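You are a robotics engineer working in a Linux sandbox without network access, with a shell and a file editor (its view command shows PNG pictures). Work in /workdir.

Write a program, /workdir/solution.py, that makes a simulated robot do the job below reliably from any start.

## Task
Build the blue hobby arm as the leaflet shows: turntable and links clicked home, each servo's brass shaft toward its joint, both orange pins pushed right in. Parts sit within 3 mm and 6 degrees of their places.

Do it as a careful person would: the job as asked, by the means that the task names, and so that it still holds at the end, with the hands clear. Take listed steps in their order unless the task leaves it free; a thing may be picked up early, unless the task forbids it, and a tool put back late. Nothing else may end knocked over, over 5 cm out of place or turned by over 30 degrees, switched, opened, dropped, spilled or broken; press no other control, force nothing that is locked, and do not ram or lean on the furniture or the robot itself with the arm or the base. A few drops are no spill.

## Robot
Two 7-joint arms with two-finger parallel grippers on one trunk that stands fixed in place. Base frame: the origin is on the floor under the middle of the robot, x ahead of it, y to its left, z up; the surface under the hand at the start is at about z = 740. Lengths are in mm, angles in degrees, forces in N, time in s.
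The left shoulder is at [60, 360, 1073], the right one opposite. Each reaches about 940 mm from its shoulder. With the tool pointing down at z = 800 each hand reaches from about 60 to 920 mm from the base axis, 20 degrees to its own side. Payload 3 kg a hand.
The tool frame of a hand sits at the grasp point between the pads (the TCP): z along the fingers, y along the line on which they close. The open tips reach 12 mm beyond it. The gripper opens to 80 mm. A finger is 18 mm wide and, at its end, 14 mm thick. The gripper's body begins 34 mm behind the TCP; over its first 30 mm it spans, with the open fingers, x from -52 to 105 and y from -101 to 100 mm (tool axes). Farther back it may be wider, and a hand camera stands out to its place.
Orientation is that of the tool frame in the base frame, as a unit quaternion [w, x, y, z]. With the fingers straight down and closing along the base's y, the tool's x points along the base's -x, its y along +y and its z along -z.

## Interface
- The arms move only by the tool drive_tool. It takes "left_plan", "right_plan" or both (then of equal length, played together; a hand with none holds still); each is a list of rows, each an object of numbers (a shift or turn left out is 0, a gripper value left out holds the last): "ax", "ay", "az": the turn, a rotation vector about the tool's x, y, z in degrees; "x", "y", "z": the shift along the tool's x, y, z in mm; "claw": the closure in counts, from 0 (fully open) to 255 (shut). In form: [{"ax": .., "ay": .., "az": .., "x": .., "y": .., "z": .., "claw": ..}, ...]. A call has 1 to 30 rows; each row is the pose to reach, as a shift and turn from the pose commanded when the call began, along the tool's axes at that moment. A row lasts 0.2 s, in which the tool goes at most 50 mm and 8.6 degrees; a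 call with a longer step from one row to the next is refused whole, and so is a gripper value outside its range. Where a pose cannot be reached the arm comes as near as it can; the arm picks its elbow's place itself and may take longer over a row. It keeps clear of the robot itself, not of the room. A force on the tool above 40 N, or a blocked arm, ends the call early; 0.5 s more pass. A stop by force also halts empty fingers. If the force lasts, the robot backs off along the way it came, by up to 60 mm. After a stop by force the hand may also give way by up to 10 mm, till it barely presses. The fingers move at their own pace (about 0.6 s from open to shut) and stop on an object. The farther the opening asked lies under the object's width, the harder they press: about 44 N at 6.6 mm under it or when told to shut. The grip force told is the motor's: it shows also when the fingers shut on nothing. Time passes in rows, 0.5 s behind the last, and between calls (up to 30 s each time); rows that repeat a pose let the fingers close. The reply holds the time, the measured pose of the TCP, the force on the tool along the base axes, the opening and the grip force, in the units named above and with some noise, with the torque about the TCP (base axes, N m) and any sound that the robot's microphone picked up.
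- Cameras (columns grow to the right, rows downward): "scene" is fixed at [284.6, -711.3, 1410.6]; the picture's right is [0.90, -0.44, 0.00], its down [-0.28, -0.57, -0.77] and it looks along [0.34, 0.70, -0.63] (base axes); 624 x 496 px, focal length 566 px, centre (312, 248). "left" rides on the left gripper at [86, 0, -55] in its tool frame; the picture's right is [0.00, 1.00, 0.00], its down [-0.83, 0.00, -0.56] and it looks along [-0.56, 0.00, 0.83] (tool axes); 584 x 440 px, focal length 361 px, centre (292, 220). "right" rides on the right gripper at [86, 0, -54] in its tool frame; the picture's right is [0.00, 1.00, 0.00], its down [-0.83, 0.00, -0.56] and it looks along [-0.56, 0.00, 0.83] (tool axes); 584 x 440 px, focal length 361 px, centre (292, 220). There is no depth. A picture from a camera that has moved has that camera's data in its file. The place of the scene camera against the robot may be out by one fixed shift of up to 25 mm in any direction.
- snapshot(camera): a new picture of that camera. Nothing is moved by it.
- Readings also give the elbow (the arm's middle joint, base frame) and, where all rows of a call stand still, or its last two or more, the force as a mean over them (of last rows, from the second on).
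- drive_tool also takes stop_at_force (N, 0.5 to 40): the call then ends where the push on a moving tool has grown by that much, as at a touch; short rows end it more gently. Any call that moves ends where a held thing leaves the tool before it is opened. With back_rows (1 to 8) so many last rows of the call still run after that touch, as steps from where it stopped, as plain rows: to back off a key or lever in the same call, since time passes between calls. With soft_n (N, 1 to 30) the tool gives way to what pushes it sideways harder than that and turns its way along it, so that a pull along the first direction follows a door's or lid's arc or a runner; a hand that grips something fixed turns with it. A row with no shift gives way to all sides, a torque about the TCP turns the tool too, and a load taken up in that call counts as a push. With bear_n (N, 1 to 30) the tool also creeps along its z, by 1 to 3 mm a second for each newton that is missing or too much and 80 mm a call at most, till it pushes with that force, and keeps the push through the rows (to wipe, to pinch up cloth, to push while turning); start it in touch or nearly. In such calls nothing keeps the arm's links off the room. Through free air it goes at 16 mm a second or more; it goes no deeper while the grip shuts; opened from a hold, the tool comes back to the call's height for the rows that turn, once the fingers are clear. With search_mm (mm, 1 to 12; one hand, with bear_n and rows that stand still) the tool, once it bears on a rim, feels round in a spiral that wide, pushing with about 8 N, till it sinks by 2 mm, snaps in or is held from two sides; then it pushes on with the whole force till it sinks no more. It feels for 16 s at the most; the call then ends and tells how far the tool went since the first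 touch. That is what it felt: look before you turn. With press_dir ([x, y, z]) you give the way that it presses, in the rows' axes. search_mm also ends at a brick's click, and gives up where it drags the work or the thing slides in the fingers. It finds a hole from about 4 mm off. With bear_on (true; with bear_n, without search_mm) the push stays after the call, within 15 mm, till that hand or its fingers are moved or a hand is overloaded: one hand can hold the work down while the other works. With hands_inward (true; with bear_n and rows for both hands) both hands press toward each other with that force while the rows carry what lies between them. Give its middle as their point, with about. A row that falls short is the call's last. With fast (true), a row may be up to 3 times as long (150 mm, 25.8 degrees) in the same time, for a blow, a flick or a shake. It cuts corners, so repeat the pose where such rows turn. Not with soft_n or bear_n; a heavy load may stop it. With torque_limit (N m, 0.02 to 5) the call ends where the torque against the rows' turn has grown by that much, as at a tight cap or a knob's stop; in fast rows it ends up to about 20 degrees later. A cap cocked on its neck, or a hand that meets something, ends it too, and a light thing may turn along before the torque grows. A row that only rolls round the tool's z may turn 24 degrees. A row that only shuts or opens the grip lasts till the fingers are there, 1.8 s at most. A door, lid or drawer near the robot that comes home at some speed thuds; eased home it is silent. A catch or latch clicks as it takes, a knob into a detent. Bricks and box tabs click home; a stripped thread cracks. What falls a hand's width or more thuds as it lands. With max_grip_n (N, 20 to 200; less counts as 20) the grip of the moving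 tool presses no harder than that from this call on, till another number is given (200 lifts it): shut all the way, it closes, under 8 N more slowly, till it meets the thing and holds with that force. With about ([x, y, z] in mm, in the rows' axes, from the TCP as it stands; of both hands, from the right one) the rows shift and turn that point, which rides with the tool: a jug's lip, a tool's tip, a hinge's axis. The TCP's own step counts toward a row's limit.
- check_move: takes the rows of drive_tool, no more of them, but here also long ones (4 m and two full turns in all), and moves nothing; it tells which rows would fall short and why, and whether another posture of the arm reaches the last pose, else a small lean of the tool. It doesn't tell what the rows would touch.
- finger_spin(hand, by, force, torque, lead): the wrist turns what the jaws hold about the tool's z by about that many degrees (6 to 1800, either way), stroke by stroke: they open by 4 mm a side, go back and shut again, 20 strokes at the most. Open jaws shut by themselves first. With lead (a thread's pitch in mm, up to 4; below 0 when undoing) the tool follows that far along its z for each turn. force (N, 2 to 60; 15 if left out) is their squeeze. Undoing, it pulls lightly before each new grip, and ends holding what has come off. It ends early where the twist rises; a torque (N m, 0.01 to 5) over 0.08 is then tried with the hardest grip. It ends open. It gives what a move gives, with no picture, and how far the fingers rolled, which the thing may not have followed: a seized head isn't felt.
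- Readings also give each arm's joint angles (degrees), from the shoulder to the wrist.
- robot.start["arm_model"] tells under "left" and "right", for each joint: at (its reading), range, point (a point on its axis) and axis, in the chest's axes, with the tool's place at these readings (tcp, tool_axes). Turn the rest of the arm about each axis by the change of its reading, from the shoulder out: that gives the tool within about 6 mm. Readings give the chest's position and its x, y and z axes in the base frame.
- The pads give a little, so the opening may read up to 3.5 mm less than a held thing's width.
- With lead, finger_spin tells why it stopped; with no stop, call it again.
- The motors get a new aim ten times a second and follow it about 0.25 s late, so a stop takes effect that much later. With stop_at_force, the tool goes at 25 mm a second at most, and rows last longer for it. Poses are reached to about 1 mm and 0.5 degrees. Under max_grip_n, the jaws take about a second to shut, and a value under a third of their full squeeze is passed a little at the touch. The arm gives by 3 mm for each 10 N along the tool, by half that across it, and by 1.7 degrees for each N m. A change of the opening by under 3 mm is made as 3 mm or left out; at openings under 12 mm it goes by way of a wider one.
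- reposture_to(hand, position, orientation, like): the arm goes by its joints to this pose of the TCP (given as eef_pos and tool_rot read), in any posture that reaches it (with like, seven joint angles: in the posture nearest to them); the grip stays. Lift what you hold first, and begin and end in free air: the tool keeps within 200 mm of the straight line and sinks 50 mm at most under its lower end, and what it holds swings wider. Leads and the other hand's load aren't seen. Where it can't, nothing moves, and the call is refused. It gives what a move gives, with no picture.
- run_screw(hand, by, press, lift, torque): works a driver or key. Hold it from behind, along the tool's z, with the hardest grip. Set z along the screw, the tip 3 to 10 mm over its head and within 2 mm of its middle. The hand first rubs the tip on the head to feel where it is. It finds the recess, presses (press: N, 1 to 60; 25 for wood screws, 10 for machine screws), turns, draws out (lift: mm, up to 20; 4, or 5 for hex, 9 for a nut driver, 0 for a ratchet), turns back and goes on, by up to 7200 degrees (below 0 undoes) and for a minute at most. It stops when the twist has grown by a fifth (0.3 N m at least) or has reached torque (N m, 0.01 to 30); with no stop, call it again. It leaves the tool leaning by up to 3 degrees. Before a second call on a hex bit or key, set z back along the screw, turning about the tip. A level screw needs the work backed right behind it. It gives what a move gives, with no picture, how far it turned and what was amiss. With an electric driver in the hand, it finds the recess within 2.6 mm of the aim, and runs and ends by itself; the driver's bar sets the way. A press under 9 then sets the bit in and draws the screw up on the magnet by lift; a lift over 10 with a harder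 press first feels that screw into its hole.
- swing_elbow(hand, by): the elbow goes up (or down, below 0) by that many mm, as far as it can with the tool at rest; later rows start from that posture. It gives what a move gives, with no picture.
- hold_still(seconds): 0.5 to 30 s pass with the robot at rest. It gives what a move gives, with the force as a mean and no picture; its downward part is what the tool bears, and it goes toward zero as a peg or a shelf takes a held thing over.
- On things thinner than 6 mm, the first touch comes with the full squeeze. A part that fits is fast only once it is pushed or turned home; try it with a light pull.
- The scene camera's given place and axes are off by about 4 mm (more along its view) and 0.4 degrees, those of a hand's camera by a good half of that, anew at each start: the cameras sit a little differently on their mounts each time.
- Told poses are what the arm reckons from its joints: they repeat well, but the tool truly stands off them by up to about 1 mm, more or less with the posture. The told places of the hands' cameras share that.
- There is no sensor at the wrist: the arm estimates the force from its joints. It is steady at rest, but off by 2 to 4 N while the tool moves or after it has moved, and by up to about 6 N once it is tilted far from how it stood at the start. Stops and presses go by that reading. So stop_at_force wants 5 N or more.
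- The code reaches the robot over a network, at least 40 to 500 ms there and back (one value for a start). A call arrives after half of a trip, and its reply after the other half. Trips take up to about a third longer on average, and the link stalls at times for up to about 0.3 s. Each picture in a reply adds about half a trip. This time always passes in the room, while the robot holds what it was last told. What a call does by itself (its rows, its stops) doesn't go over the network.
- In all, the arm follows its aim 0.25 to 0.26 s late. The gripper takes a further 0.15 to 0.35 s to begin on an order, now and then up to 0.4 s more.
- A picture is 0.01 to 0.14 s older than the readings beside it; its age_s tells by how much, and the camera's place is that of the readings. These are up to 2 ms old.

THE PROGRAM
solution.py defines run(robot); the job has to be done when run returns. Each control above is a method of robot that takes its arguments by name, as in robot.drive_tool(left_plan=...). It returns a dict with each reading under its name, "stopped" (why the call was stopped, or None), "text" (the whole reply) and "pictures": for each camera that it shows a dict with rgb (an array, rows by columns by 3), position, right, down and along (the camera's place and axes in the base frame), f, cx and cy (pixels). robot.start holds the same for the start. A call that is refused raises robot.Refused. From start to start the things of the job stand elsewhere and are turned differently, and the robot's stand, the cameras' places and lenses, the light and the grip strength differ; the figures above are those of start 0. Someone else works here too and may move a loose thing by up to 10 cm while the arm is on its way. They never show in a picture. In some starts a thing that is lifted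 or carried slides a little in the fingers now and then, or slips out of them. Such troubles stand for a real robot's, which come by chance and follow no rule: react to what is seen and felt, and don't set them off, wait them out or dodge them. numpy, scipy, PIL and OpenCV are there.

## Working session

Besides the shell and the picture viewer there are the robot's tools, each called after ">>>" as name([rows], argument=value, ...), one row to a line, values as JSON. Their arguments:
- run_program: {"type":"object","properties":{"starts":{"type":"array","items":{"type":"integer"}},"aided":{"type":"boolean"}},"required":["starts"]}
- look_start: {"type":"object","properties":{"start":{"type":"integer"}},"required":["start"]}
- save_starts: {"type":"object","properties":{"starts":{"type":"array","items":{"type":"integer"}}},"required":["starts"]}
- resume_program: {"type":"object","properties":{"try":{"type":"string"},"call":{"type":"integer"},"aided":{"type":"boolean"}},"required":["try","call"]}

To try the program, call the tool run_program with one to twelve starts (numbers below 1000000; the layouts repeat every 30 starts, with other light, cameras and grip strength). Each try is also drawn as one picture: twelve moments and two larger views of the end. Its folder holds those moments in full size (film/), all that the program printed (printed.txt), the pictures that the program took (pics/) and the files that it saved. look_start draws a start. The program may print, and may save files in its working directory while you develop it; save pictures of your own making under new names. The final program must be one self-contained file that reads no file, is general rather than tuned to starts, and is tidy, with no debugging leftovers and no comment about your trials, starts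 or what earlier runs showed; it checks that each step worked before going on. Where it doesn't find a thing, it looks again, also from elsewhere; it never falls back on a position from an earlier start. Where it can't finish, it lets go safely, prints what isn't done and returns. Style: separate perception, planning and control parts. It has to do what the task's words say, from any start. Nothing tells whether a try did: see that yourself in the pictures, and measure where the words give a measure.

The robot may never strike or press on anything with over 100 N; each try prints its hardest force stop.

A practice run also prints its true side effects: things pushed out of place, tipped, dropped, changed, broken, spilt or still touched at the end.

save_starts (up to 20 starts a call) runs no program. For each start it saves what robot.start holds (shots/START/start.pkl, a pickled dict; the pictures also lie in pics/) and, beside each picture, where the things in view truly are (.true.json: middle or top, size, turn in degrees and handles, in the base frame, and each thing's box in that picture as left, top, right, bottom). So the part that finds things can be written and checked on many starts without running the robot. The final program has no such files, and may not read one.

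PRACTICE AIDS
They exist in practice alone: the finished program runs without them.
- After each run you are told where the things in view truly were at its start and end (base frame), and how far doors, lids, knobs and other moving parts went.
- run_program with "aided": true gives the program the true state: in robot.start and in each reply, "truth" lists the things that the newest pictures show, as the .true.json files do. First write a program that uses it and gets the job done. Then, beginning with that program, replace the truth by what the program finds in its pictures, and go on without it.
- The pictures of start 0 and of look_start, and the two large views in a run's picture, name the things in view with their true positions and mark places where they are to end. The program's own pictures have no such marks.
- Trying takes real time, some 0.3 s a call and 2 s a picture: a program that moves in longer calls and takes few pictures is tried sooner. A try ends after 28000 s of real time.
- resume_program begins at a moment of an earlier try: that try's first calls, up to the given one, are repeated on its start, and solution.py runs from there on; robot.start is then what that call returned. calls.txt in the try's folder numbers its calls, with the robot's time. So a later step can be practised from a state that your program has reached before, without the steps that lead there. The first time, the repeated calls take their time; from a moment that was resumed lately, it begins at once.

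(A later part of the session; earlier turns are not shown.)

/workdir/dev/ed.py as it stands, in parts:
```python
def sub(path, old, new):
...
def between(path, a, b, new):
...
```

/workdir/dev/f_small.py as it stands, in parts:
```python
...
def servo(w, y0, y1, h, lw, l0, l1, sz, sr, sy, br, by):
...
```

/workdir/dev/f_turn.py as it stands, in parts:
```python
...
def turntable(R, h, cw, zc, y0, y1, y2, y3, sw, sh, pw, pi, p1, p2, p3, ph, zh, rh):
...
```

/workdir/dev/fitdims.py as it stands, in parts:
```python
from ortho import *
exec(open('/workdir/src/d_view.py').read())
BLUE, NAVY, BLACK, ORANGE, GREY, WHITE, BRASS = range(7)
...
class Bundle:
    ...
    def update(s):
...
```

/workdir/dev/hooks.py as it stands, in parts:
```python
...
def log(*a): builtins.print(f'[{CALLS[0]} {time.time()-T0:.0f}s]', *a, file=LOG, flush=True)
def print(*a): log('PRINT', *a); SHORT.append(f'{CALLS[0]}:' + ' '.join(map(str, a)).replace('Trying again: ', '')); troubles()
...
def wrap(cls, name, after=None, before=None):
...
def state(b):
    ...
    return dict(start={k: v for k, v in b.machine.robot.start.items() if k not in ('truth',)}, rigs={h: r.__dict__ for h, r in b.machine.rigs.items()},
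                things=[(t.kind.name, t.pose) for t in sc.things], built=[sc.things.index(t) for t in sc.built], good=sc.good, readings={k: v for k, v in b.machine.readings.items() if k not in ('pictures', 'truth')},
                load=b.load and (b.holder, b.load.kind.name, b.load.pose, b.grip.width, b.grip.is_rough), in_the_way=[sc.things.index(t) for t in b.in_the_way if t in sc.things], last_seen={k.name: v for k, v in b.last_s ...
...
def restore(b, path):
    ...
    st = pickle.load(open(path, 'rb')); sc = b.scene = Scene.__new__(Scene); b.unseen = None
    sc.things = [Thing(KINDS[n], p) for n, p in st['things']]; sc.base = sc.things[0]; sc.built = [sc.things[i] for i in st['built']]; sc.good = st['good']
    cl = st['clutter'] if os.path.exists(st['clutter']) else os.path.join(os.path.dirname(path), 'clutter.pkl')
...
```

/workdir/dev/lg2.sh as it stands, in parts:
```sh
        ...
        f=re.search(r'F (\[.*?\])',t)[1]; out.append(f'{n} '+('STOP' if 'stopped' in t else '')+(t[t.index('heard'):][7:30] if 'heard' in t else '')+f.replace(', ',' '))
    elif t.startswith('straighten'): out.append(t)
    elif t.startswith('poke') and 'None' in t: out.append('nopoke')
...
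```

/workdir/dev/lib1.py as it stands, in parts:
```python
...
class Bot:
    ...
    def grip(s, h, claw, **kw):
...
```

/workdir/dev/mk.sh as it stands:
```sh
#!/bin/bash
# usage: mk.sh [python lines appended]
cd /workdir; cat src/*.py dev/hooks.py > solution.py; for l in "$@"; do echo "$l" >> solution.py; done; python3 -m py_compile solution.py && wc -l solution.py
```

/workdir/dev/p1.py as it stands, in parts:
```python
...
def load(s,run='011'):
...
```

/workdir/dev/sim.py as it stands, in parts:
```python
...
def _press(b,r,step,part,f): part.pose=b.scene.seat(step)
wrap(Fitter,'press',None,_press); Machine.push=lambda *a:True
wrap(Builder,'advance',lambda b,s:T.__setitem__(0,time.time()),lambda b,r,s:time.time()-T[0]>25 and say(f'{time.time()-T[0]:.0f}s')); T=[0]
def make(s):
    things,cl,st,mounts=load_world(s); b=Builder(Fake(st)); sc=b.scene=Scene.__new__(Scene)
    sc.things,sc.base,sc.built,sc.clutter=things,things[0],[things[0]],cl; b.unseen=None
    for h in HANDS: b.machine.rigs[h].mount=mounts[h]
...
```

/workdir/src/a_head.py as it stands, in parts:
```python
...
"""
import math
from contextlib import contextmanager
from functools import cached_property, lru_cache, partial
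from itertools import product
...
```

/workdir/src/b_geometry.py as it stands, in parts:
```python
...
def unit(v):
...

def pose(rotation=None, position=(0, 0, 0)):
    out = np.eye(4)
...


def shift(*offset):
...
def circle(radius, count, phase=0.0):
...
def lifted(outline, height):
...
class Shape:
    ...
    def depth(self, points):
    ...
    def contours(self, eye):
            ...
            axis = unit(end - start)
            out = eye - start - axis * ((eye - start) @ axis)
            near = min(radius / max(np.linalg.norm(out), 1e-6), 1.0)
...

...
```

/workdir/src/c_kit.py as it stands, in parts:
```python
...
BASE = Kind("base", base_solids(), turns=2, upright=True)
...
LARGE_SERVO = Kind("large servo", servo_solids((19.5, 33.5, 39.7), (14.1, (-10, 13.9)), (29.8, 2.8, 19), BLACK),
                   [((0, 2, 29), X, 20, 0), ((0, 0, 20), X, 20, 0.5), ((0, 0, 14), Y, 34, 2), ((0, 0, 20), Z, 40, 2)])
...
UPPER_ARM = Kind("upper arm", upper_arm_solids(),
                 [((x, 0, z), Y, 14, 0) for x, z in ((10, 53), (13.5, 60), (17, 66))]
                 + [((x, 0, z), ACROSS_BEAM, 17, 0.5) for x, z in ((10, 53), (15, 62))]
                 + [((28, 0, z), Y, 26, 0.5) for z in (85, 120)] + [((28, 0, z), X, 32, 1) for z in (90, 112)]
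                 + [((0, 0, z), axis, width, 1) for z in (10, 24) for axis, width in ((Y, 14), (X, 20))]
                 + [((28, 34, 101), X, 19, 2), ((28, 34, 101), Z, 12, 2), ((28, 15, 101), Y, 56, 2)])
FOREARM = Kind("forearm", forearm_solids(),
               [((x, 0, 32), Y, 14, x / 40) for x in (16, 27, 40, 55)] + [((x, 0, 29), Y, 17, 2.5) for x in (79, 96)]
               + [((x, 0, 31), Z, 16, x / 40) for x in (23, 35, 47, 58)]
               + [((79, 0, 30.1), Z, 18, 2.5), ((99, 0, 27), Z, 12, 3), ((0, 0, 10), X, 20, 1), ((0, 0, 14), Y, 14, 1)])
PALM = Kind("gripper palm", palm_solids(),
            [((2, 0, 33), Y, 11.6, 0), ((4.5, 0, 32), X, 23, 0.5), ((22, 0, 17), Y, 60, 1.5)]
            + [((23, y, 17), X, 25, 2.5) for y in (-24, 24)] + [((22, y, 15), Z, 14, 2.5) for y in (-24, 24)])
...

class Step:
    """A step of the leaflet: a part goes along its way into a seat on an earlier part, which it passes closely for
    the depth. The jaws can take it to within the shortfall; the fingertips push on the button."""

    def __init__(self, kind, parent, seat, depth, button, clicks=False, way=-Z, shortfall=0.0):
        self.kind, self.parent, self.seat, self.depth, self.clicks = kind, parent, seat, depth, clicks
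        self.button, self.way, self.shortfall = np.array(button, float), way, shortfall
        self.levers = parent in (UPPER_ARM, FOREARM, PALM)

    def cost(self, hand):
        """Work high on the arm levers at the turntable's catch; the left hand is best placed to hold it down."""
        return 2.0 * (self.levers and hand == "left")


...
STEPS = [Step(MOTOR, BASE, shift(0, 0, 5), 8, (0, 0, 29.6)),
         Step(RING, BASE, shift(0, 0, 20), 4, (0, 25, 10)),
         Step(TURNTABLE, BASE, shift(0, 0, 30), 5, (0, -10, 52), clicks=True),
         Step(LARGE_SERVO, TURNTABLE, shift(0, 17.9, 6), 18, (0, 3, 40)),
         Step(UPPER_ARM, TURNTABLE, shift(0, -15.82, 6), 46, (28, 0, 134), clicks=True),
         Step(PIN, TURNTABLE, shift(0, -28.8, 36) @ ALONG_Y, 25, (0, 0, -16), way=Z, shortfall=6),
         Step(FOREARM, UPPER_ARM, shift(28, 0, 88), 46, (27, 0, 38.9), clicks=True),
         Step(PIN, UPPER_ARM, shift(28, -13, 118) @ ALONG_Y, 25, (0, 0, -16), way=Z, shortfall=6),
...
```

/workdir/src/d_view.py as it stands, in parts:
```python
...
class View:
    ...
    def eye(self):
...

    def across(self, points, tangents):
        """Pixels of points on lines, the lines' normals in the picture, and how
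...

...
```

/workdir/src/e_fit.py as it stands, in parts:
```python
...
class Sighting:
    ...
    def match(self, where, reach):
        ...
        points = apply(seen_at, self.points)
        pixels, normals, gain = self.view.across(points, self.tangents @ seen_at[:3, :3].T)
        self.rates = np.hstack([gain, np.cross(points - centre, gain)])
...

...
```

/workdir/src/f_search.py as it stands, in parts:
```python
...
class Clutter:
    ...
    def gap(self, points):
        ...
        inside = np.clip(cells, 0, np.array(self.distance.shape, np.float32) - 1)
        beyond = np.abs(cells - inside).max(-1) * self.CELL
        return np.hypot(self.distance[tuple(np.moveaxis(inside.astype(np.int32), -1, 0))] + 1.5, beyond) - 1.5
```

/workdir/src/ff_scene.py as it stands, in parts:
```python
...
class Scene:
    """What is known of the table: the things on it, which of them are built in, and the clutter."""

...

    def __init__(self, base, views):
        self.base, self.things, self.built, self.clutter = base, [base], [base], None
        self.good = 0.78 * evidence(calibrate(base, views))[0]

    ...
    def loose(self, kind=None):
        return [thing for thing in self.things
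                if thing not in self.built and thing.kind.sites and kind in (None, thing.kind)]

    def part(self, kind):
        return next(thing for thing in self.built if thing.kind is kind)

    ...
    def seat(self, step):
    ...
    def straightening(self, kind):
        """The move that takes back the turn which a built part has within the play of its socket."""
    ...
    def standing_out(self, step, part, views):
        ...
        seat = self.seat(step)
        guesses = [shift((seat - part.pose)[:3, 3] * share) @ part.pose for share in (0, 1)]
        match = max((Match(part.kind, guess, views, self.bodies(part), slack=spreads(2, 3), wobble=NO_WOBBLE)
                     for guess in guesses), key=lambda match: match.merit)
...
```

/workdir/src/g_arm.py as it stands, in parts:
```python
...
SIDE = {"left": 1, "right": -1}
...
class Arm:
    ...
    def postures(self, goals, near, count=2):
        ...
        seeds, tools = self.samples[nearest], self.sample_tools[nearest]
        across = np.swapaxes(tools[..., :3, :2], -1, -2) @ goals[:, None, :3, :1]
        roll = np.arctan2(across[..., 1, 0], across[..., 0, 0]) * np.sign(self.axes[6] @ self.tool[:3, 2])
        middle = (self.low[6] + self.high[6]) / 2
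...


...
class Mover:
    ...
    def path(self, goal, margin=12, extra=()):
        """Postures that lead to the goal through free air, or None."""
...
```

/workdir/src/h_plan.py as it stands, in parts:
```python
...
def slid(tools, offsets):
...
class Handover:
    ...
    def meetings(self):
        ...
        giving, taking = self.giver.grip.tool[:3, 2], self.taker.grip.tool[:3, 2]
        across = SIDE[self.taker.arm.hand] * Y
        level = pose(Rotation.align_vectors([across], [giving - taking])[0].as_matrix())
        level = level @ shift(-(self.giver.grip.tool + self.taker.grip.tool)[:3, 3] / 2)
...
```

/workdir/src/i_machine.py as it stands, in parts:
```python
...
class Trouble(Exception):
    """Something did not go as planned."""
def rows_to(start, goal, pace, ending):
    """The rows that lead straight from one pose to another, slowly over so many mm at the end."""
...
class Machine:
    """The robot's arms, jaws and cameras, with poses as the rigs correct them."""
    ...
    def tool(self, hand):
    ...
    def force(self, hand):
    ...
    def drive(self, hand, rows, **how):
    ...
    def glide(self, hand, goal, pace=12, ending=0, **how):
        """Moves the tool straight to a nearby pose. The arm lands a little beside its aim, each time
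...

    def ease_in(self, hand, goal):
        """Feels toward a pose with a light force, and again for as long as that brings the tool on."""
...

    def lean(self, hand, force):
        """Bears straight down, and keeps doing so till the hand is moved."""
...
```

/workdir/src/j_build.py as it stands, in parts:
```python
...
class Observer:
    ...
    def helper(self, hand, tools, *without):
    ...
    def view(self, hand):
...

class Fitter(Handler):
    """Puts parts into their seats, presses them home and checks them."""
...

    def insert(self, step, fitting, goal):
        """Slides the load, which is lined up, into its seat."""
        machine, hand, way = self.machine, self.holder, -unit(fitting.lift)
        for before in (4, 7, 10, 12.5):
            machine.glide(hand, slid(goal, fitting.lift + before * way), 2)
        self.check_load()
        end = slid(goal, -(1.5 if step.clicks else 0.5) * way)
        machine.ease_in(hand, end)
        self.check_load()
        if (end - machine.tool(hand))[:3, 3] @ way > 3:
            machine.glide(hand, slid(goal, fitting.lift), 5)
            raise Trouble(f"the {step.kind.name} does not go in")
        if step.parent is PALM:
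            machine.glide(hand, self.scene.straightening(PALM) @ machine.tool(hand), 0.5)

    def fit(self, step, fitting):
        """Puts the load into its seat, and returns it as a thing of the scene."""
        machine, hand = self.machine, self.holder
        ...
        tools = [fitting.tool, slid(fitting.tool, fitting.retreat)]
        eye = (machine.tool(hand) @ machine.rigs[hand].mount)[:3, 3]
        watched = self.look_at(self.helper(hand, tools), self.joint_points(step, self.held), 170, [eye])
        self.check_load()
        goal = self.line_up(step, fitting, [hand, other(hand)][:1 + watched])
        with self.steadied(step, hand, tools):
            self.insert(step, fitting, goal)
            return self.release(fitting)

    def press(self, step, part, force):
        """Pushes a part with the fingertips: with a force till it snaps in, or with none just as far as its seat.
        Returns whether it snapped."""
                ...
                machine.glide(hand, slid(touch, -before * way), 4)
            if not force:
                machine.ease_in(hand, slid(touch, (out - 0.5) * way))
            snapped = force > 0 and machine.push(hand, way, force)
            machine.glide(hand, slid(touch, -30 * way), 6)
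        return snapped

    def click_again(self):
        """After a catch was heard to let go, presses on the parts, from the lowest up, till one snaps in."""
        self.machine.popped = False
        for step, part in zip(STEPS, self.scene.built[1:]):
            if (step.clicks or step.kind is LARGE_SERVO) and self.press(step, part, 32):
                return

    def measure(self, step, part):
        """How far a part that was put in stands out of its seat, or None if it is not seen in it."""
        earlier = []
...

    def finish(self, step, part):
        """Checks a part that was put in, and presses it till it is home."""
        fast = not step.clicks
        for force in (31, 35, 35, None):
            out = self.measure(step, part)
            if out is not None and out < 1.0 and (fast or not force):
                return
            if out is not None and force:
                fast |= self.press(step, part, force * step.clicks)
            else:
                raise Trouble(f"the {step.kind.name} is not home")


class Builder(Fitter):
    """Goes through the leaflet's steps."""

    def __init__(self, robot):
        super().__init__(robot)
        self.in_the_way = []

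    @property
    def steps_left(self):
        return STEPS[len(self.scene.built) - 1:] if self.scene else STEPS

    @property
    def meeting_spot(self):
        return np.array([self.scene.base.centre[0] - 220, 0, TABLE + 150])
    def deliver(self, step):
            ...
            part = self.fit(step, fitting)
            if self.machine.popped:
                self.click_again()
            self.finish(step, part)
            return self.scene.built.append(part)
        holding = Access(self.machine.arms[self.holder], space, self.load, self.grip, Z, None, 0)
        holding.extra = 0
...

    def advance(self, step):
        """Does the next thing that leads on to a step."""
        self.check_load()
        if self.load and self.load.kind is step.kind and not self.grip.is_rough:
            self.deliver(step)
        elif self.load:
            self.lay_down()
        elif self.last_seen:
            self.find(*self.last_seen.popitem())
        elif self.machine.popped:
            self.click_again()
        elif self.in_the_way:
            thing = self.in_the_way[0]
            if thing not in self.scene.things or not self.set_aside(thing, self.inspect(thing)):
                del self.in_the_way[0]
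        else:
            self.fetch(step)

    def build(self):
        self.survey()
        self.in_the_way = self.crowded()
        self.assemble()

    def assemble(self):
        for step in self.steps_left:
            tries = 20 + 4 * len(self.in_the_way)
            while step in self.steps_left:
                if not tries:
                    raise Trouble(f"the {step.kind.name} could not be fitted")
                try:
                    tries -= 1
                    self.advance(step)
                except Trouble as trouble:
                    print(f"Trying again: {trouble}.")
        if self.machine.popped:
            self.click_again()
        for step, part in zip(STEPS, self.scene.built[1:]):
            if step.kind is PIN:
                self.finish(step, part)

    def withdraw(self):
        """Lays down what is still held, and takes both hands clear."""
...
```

```bash
cd /workdir && python3 - <<'EOF'
import sys; sys.path.insert(0,'dev')
from ed import *
sub('src/b_geometry.py','''def pose(rotation=None''','''def across(v, way):
    """The part of a vector that is square to a direction."""
    return v - (v @ way) * way


def beyond(v, size):
    """A vector, shortened by a size."""
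    return unit(v) * max(np.linalg.norm(v) - size, 0)


def pose(rotation=None''')
sub('src/b_geometry.py',"out = eye - start - axis * ((eye - start) @ axis)","out = across(eye - start, axis)")
sub('src/d_view.py',"    def across(self, points, tangents):","    def normals(self, points, tangents):")
sub('src/e_fit.py',"self.view.across(","self.view.normals(")
sub('src/f_search.py','''        beyond = np.abs(cells - inside).max(-1) * self.CELL
        return np.hypot(self.distance[tuple(np.moveaxis(inside.astype(np.int32), -1, 0))] + 1.5, beyond) - 1.5''','''        outside = np.abs(cells - inside).max(-1) * self.CELL
        return np.hypot(self.distance[tuple(np.moveaxis(inside.astype(np.int32), -1, 0))] + 1.5, outside) - 1.5''')
sub('src/g_arm.py','''        across = np.swapaxes(tools[..., :3, :2], -1, -2) @ goals[:, None, :3, :1]
        roll = np.arctan2(across[..., 1, 0], across[..., 0, 0])''','''        wanted = np.swapaxes(tools[..., :3, :2], -1, -2) @ goals[:, None, :3, :1]
        roll = np.arctan2(wanted[..., 1, 0], wanted[..., 0, 0])''')
sub('src/h_plan.py','''        across = SIDE[self.taker.arm.hand] * Y
        level = pose(Rotation.align_vectors([across], [giving - taking])[0].as_matrix())''','''        level = pose(Rotation.align_vectors([SIDE[self.taker.arm.hand] * Y], [giving - taking])[0].as_matrix())''')

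between('src/c_kit.py','class Step:','    def cost(self, hand):','''class Step:
    """A step of the leaflet: a part goes along its way into a seat on an earlier part, which it passes closely for
    the depth. The jaws can take it to within the shortfall; the fingertips push on the button. If it has a catch,
    the click is the force that is enough for that; else the part is only eased in, with the touch."""

    def __init__(self, kind, parent, seat, depth, button, click=0, way=-Z, shortfall=0.0):
        self.kind, self.parent, self.seat, self.depth, self.click = kind, parent, seat, depth, click
        self.button, self.way, self.shortfall = np.array(button, float), way, shortfall
        self.levers = parent in (UPPER_ARM, FOREARM, PALM)
        self.touch = 3.0 if parent in (FOREARM, PALM) else 5.5

''')
sub('src/c_kit.py',"(0, -10, 52), clicks=True)","(0, -10, 52), click=31)")
sub('src/c_kit.py',"(28, 0, 134), clicks=True)","(28, 0, 134), click=29)")
sub('src/c_kit.py',"(27, 0, 38.9), clicks=True)","(27, 0, 38.9), click=23)")

between('src/i_machine.py','    def ease_in(','    def lean(','''    def nudge(self, hand, offset):
        self.landings[hand] = []
        return self.drive(hand, rows_to(np.eye(4), shift(offset @ self.tool(hand)[:3, :3]), 4, 0))

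    def creep(self, hand, goal, way, limit, unloaded):
        """Takes the tool along a way in small steps, till it is at a pose, something snaps in or it pushes with the
        limit. In free air it steers for the pose, in touch it gives way to the side. Returns how far it was told
        to go, and whether something snapped."""
        gone, is_free, snapped = np.zeros(3), True, False
        while not snapped and gone @ way < 70:
            felt, offset = self.force(hand) - unloaded, (goal - self.tool(hand))[:3, 3]
            if offset @ way < 0.4 or -felt @ way > limit:
                break
            is_free &= -felt @ way < 1.5 and np.linalg.norm(across(felt, way)) < 2
            aside = 0.5 * beyond(across(offset, way), 0.15) if is_free else 0.3 * beyond(across(felt, way), 1)
            step = 1.2 * way + np.clip(aside, -0.7, 0.7)
            reply = self.nudge(hand, step)
            if reply["stopped"]:
                return np.zeros(3), False
            gone, snapped = gone + step, "snap" in reply["text"]
        return gone, snapped

''')

between('src/j_build.py','    def insert(self','    def fit(self','''    def insert(self, step, fitting, goal):
        """Slides the load, which is lined up, into its seat. Where it meets a rim, it tries a little to the side."""
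        machine, hand, way = self.machine, self.holder, -unit(fitting.lift)
        for before in (4, 8):
            machine.glide(hand, slid(goal, fitting.lift + before * way), 2)
        unloaded, ends = machine.force(hand), slid(goal, SEARCH @ self.scene.seat(step)[:3, :3].T + 0.5 * way)
        for end in ends:
            if end is not ends[0]:
                machine.nudge(hand, across((end - machine.tool(hand))[:3, 3], way) - 5 * way)
            self.check_load()
            machine.creep(hand, end, way, step.touch, unloaded)
            if (goal - machine.tool(hand))[:3, 3] @ way < 2.6:
                return
        machine.glide(hand, slid(goal, fitting.lift), 5)
        raise Trouble(f"the {step.kind.name} does not go in")

'''.replace('''        for end in ends:
            if end is not ends[0]:
                machine''','''        for is_retry, end in enumerate(ends):
            if is_retry:
                machine'''))
sub('src/j_build.py','''        eye = (machine.tool(hand) @ machine.rigs[hand].mount)[:3, 3]
        watched = self.look_at(self.helper(hand, tools), self.joint_points(step, self.held), 170, [eye])
''','''        eye, points = (machine.tool(hand) @ machine.rigs[hand].mount)[:3, 3], self.joint_points(step, self.held)
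        level_eye = points.mean(0) + across(eye - points.mean(0), unit(fitting.lift))
        watched = self.look_at(self.helper(hand, tools), points, 170, [eye, level_eye])
''')
sub('src/j_build.py','''            self.insert(step, fitting, goal)
''','''            self.insert(step, fitting, goal)
            self.check_load()
            if step.parent is PALM:
                machine.glide(hand, self.scene.straightening(PALM) @ machine.tool(hand), 0.5)
''')
between('src/j_build.py','''            if not force:
                machine.ease_in''','''            machine.glide(hand, slid(touch, -30 * way), 6)''','''            end = slid(touch, (out + (6 if force else 0.5)) * way)
            gone, snapped = machine.creep(hand, end, way, force or step.touch + 1, machine.force(hand))
            machine.nudge(hand, -gone)
''')
between('src/j_build.py','    def click_again(self):','    def measure(self','''    def click_again(self):
        """After a catch was heard to let go, presses each one home; the turntable's is reached through its servo."""
        self.machine.popped, built = False, self.scene.built
        turntable, servo, *links = [step for step in STEPS if step.click or step.kind is LARGE_SERVO]
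        for step in [servo if servo in built else turntable, *links]:
            if step in built:
                self.press(step, built[step], step.click or turntable.click)

''')
between('src/j_build.py','    def finish(self','class Builder','''    def finish(self, step, part):
        """Checks a part that was put in, and presses it till it is home."""
        is_fast = not step.click
        for more in (0, 4, 4):
            out = self.measure(step, part)
            if out is None:
                raise Trouble(f"the {step.kind.name} is not in its seat")
            if out < 1 and is_fast:
                return
            is_fast |= self.press(step, part, step.click and step.click + more)
        out = self.measure(step, part)
        if out is None or out > 1.5:
            raise Trouble(f"the {step.kind.name} is not home")

    def recheck(self):
        """Checks again the parts that no catch holds. One that is not home has to be fitted anew."""
        built = self.scene.built
        for step in [step for step in built if not step.click and step.parent is not BASE]:
            try:
                self.finish(step, built[step])
            except Trouble:
                self.scene.built = {each: built[each] for each in built if step is not each and step.kind is not each.parent}
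                raise


''')
sub('src/j_build.py','''class Fitter(Handler):''','''SEARCH = lifted(np.vstack([(0, 0), circle(0.9, 6)[[0, 3, 1, 4, 2, 5]], circle(1.8, 8, 0.5)]), 0)


class Fitter(Handler):''')
sub('src/j_build.py','''        self.in_the_way = []

''','''        self.in_the_way, self.is_done = [], False

''')
sub('src/j_build.py',"return STEPS[len(self.scene.built) - 1:] if self.scene else STEPS","return [step for step in STEPS if not self.scene or step not in self.scene.built]")
sub('src/j_build.py','''            if self.machine.popped:
                self.click_again()
            self.finish(step, part)
            return self.scene.built.append(part)
''','''            if self.machine.popped:
                self.click_again()
            self.finish(step, part)
            return self.scene.built.update({step: part})
''')
between('src/j_build.py','    def advance(self','    def withdraw(self','''    def advance(self, step):
        """Does the next thing that leads on to a step or, with none left, to the end."""
        self.check_load()
        if self.load:
            is_ready = step and self.load.kind is step.kind and not self.grip.is_rough and not self.machine.popped
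            self.deliver(step) if is_ready else self.lay_down()
        elif self.machine.popped:
            self.click_again()
            self.recheck()
        elif self.last_seen:
            self.find(*self.last_seen.popitem())
        elif self.in_the_way:
            thing = self.in_the_way[0]
            if thing not in self.scene.things or not self.set_aside(thing, self.inspect(thing)):
                del self.in_the_way[0]
        elif step:
            self.fetch(step)
        else:
            self.recheck()
            self.is_done = not self.machine.popped

    def build(self):
        self.survey()
        self.in_the_way = self.crowded()
        self.assemble()

    def assemble(self):
        tries = Counter({STEPS[0]: -4 * len(self.in_the_way)})
        while not self.is_done:
            step = next(iter(self.steps_left), None)
            tries[step] += 1
            if tries[step] > (24 if step else 5):
                raise Trouble(f"the {step.kind.name} could not be fitted" if step else "the last check fails")
            try:
                self.advance(step)
            except Trouble as trouble:
                print(f"Trying again: {trouble}.")

''')
sub('src/a_head.py',"import math\n","import math\nfrom collections import Counter\n")
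sub('src/ff_scene.py',"base, [base], [base], None","base, [base], {}, None")
sub('src/ff_scene.py',"if thing not in self.built and thing","if thing not in self.built.values() and thing")
sub('src/ff_scene.py',"for thing in self.built if thing.kind is kind)","for thing in [self.base, *self.built.values()] if thing.kind is kind)")
sub('src/ff_scene.py','''"""What is known of the table: the things on it, which of them are built in, and the clutter."""''','''"""What is known of the table: the things on it, the part that each step has built in, and the clutter."""''')
sub('src/ff_scene.py','''        guesses = [shift((seat - part.pose)[:3, 3] * share) @ part.pose for share in (0, 1)]
''','''        home, way = pose(part.pose[:3, :3], seat[:3, 3]), seat[:3, :3] @ step.way
        guesses = [part.pose] + [shift(-out * way) @ home for out in (0, 3, 6, 9)]
''')
sub('dev/hooks.py',"built=[sc.things.index(t) for t in sc.built]","built={STEPS.index(s): sc.things.index(t) for s, t in sc.built.items()}")
sub('dev/hooks.py',"sc.built = [sc.things[i] for i in st['built']]","sc.built = {STEPS[s]: sc.things[i] for s, i in (st['built'].items() if isinstance(st['built'], dict) else enumerate(st['built'][1:]))}")
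sub('dev/sim.py',"things,things[0],[things[0]],cl","things,things[0],{},cl")
sub('dev/sim.py',"; Machine.push=lambda *a:True","; _cr=Machine.creep; Machine.creep=lambda *a:(_cr(*a)[0],True)")
EOF
cat >> dev/hooks.py <<'EOF'
def _creep(self, r, hand, goal, way, limit, unloaded):
    off = (goal - self.tool(hand))[:3, 3]; log('CREEP', f'{off @ way:.1f}/{np.linalg.norm(across(off, way)):.1f}', (self.force(hand) - unloaded).round(1).tolist(), 'snap' * r[1])
wrap(Machine, 'creep', _creep)
EOF
sed -i "s/elif t.startswith('straighten'): out.append(t)/elif t.startswith('straighten'): out.append(t)\n    elif t.startswith('CREEP'): out.append('c'+t[6:].replace(', ',' '))/" dev/lg2.sh
cat > dev/exp1.py <<'EOF'
def EXPERIMENT(b):
    step = b.steps_left[0]
    b.advance(step)
    b.click_again()
    b.press(STEPS[6], b.scene.built[STEPS[6]], 34)
    b.assemble(); b.withdraw()
EOF
dev/mk.sh "RESUME='/workdir/runs/034_start5/cp614.pkl'" "$(cat dev/exp1.py)" "MAX_TROUBLES=4"
```

```text
2796 solution.py
```

>>> resume_program(try="034_start5", call=614)

```text
start 5: the program ran to its end; ended at 1834 s after 249 calls; force stops 0; side effects: none; picture: runs/037_start5/film.png
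truly, at the start (base frame, mm): base motor middle [523.0, 123.0, 755.0], turned 157.0 degrees; ring bearing middle [319.0, 92.0, 745.0], turned 97.0 degrees; large servo middle [733.0, 96.0, 760.0], turned 118.0 degrees; small servo middle [634.0, -138.0, 752.0], turned 44.0 degrees; gripper palm middle [406.0, 40.0, 756.0], turned 169.0 degrees; gripper finger middle [615.0, -84.0, 749.0], turned 164.0 degrees; gripper finger middle [492.0, -320.0, 749.0], turned -63.0 degrees; joint pin middle [506.0, -50.0, 748.0], turned -120.0 degrees; joint pin middle [511.0, -120.0, 748.0], turned -57.0 degrees; turntable middle [693.0, 207.0, 766.0], turned 73.0 degrees; upper arm link middle [751.0, -18.0, 759.0], turned -54.0 degrees; forearm link middle [744.0, -259.0, 753.0], turned -178.0 degrees; finger stand middle [565.0, -255.0, 747.0], turned -90.0 degrees; target cup middle [545.0, -410.0, 762.0], turned 90.0 degrees; target cup middle [655.0, -410.0, 762.0], turned 90.0 degrees; screw pack middle [555.0, 445.0, 748.0], turned -98.0 degrees
truly, at the end (base frame, mm): large servo middle [638.0, 16.0, 796.0], turned -90.0 degrees; small servo middle [632.0, -13.0, 887.0], turned -90.0 degrees; gripper palm middle [606.0, -106.0, 908.0], turned -88.0 degrees; gripper finger middle [584.0, -132.0, 914.0], turned -90.0 degrees; gripper finger middle [628.0, -131.0, 914.0], turned -89.0 degrees; joint pin middle [595.0, 15.0, 806.0], turned -92.0 degrees; joint pin middle [595.0, -13.0, 894.0], turned -90.0 degrees; turntable middle [620.0, 15.0, 796.0], turned -90.0 degrees; upper arm link middle [619.0, -2.0, 843.0], turned -90.0 degrees; forearm link middle [605.0, -60.0, 884.0], turned -89.0 degrees; white spares box right front ear middle [519.0, 553.0, 741.0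], turned to -0.0 degrees (shut 90.0, open 0.0); target cup middle [545.0, -490.0, 762.0], turned 90.0 degrees
truly, parts that move: white spares box inner wall turns from 90 (shut) to 0 (open) degrees: -0 at the start, -0 to -0 on the way, -0 at the end; white spares box wall top turns from 90 (shut) to 0 (open) degrees: -0 at the start, -0 to -0 on the way, -0 at the end; white spares box right front ear turns from 90 (shut) to 0 (open) degrees: -0 at the start, -0 to -0 on the way, -0 at the end; white spares box front wall turns from 90 (shut) to 0 (open) degrees: -0 at the start, -0 to -0 on the way, -0 at the end; white spares box right side turns from 90 (shut) to 0 (open) degrees: -0 at the start, -0 to -0 on the way, -0 at the end; white spares box right back ear turns from 90 (shut) to 0 (open) degrees: 0 at the start, 0 to 0 on the way, 0 at the end; white spares box right lid wing turns from 90 (shut) to 0 (open) degrees: 0 at the start, 0 to 0 on the way, 0 at the end
863 calls 258s; RECLICK
```

```bash
cd /workdir && dev/lg2.sh 037
```

```text
/workdir/runs/037_start5
614 FIT gripper finger r1 | (24.7 1.2 1.7) | c0.4/0.2 [1.1 1.0 2.6] | straighten -0.1 | (-0.1 0.2 1.0) | 652 CLICK AGAIN | press | c5.0/0.5 [-3.1 0.9 31.5] | press | c5.8/0.4 [-1.7 1.0 30.3] | press | c6.1/0.3 [-1.6 -0.6 23.9] | press | c6.4/0.4 [-1.4 -1.9 35.1] | (-165.9 352.0 32.5) 
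777 GRAS gripper finger r12 | 786 FIT gripper finger r0 | 792 anchor gripper palm sup 0.59 [0.6, 0.57] like 0.67 n 568 wob [0.1, 0.1 | (24.6 1.3 1.0) | c0.1/0.5 [-1.1 -0.4 2.5] | straighten 0.4 | 824 anchor gripper palm sup 0.58 [0.57, 0.62] like 0.71 n 708 wob [0.1, 0. | (-0.1 0.5 1.3) | (0.1 0.4 0.6) | (0.4 0.6 3.1) | (0.7 0.3 3.3) | (0.2 0.7 1.1) | (0.4 0.5 1.3) | 858 anchor gripper palm sup 0.56 [0.56, 0.56] like 0.73 n 878 wob [0.3, 0. | (0.4 0.4 0.8) | 862 anchor gripper palm sup 0.57 [0.57, 0.57] like 0.77 n 830 wob [0.1, 0. | (0.1 0.4 1.5)
```

```bash
cd /workdir && dev/mk.sh "MAX_TROUBLES=12"
```

```text
2789 solution.py
```

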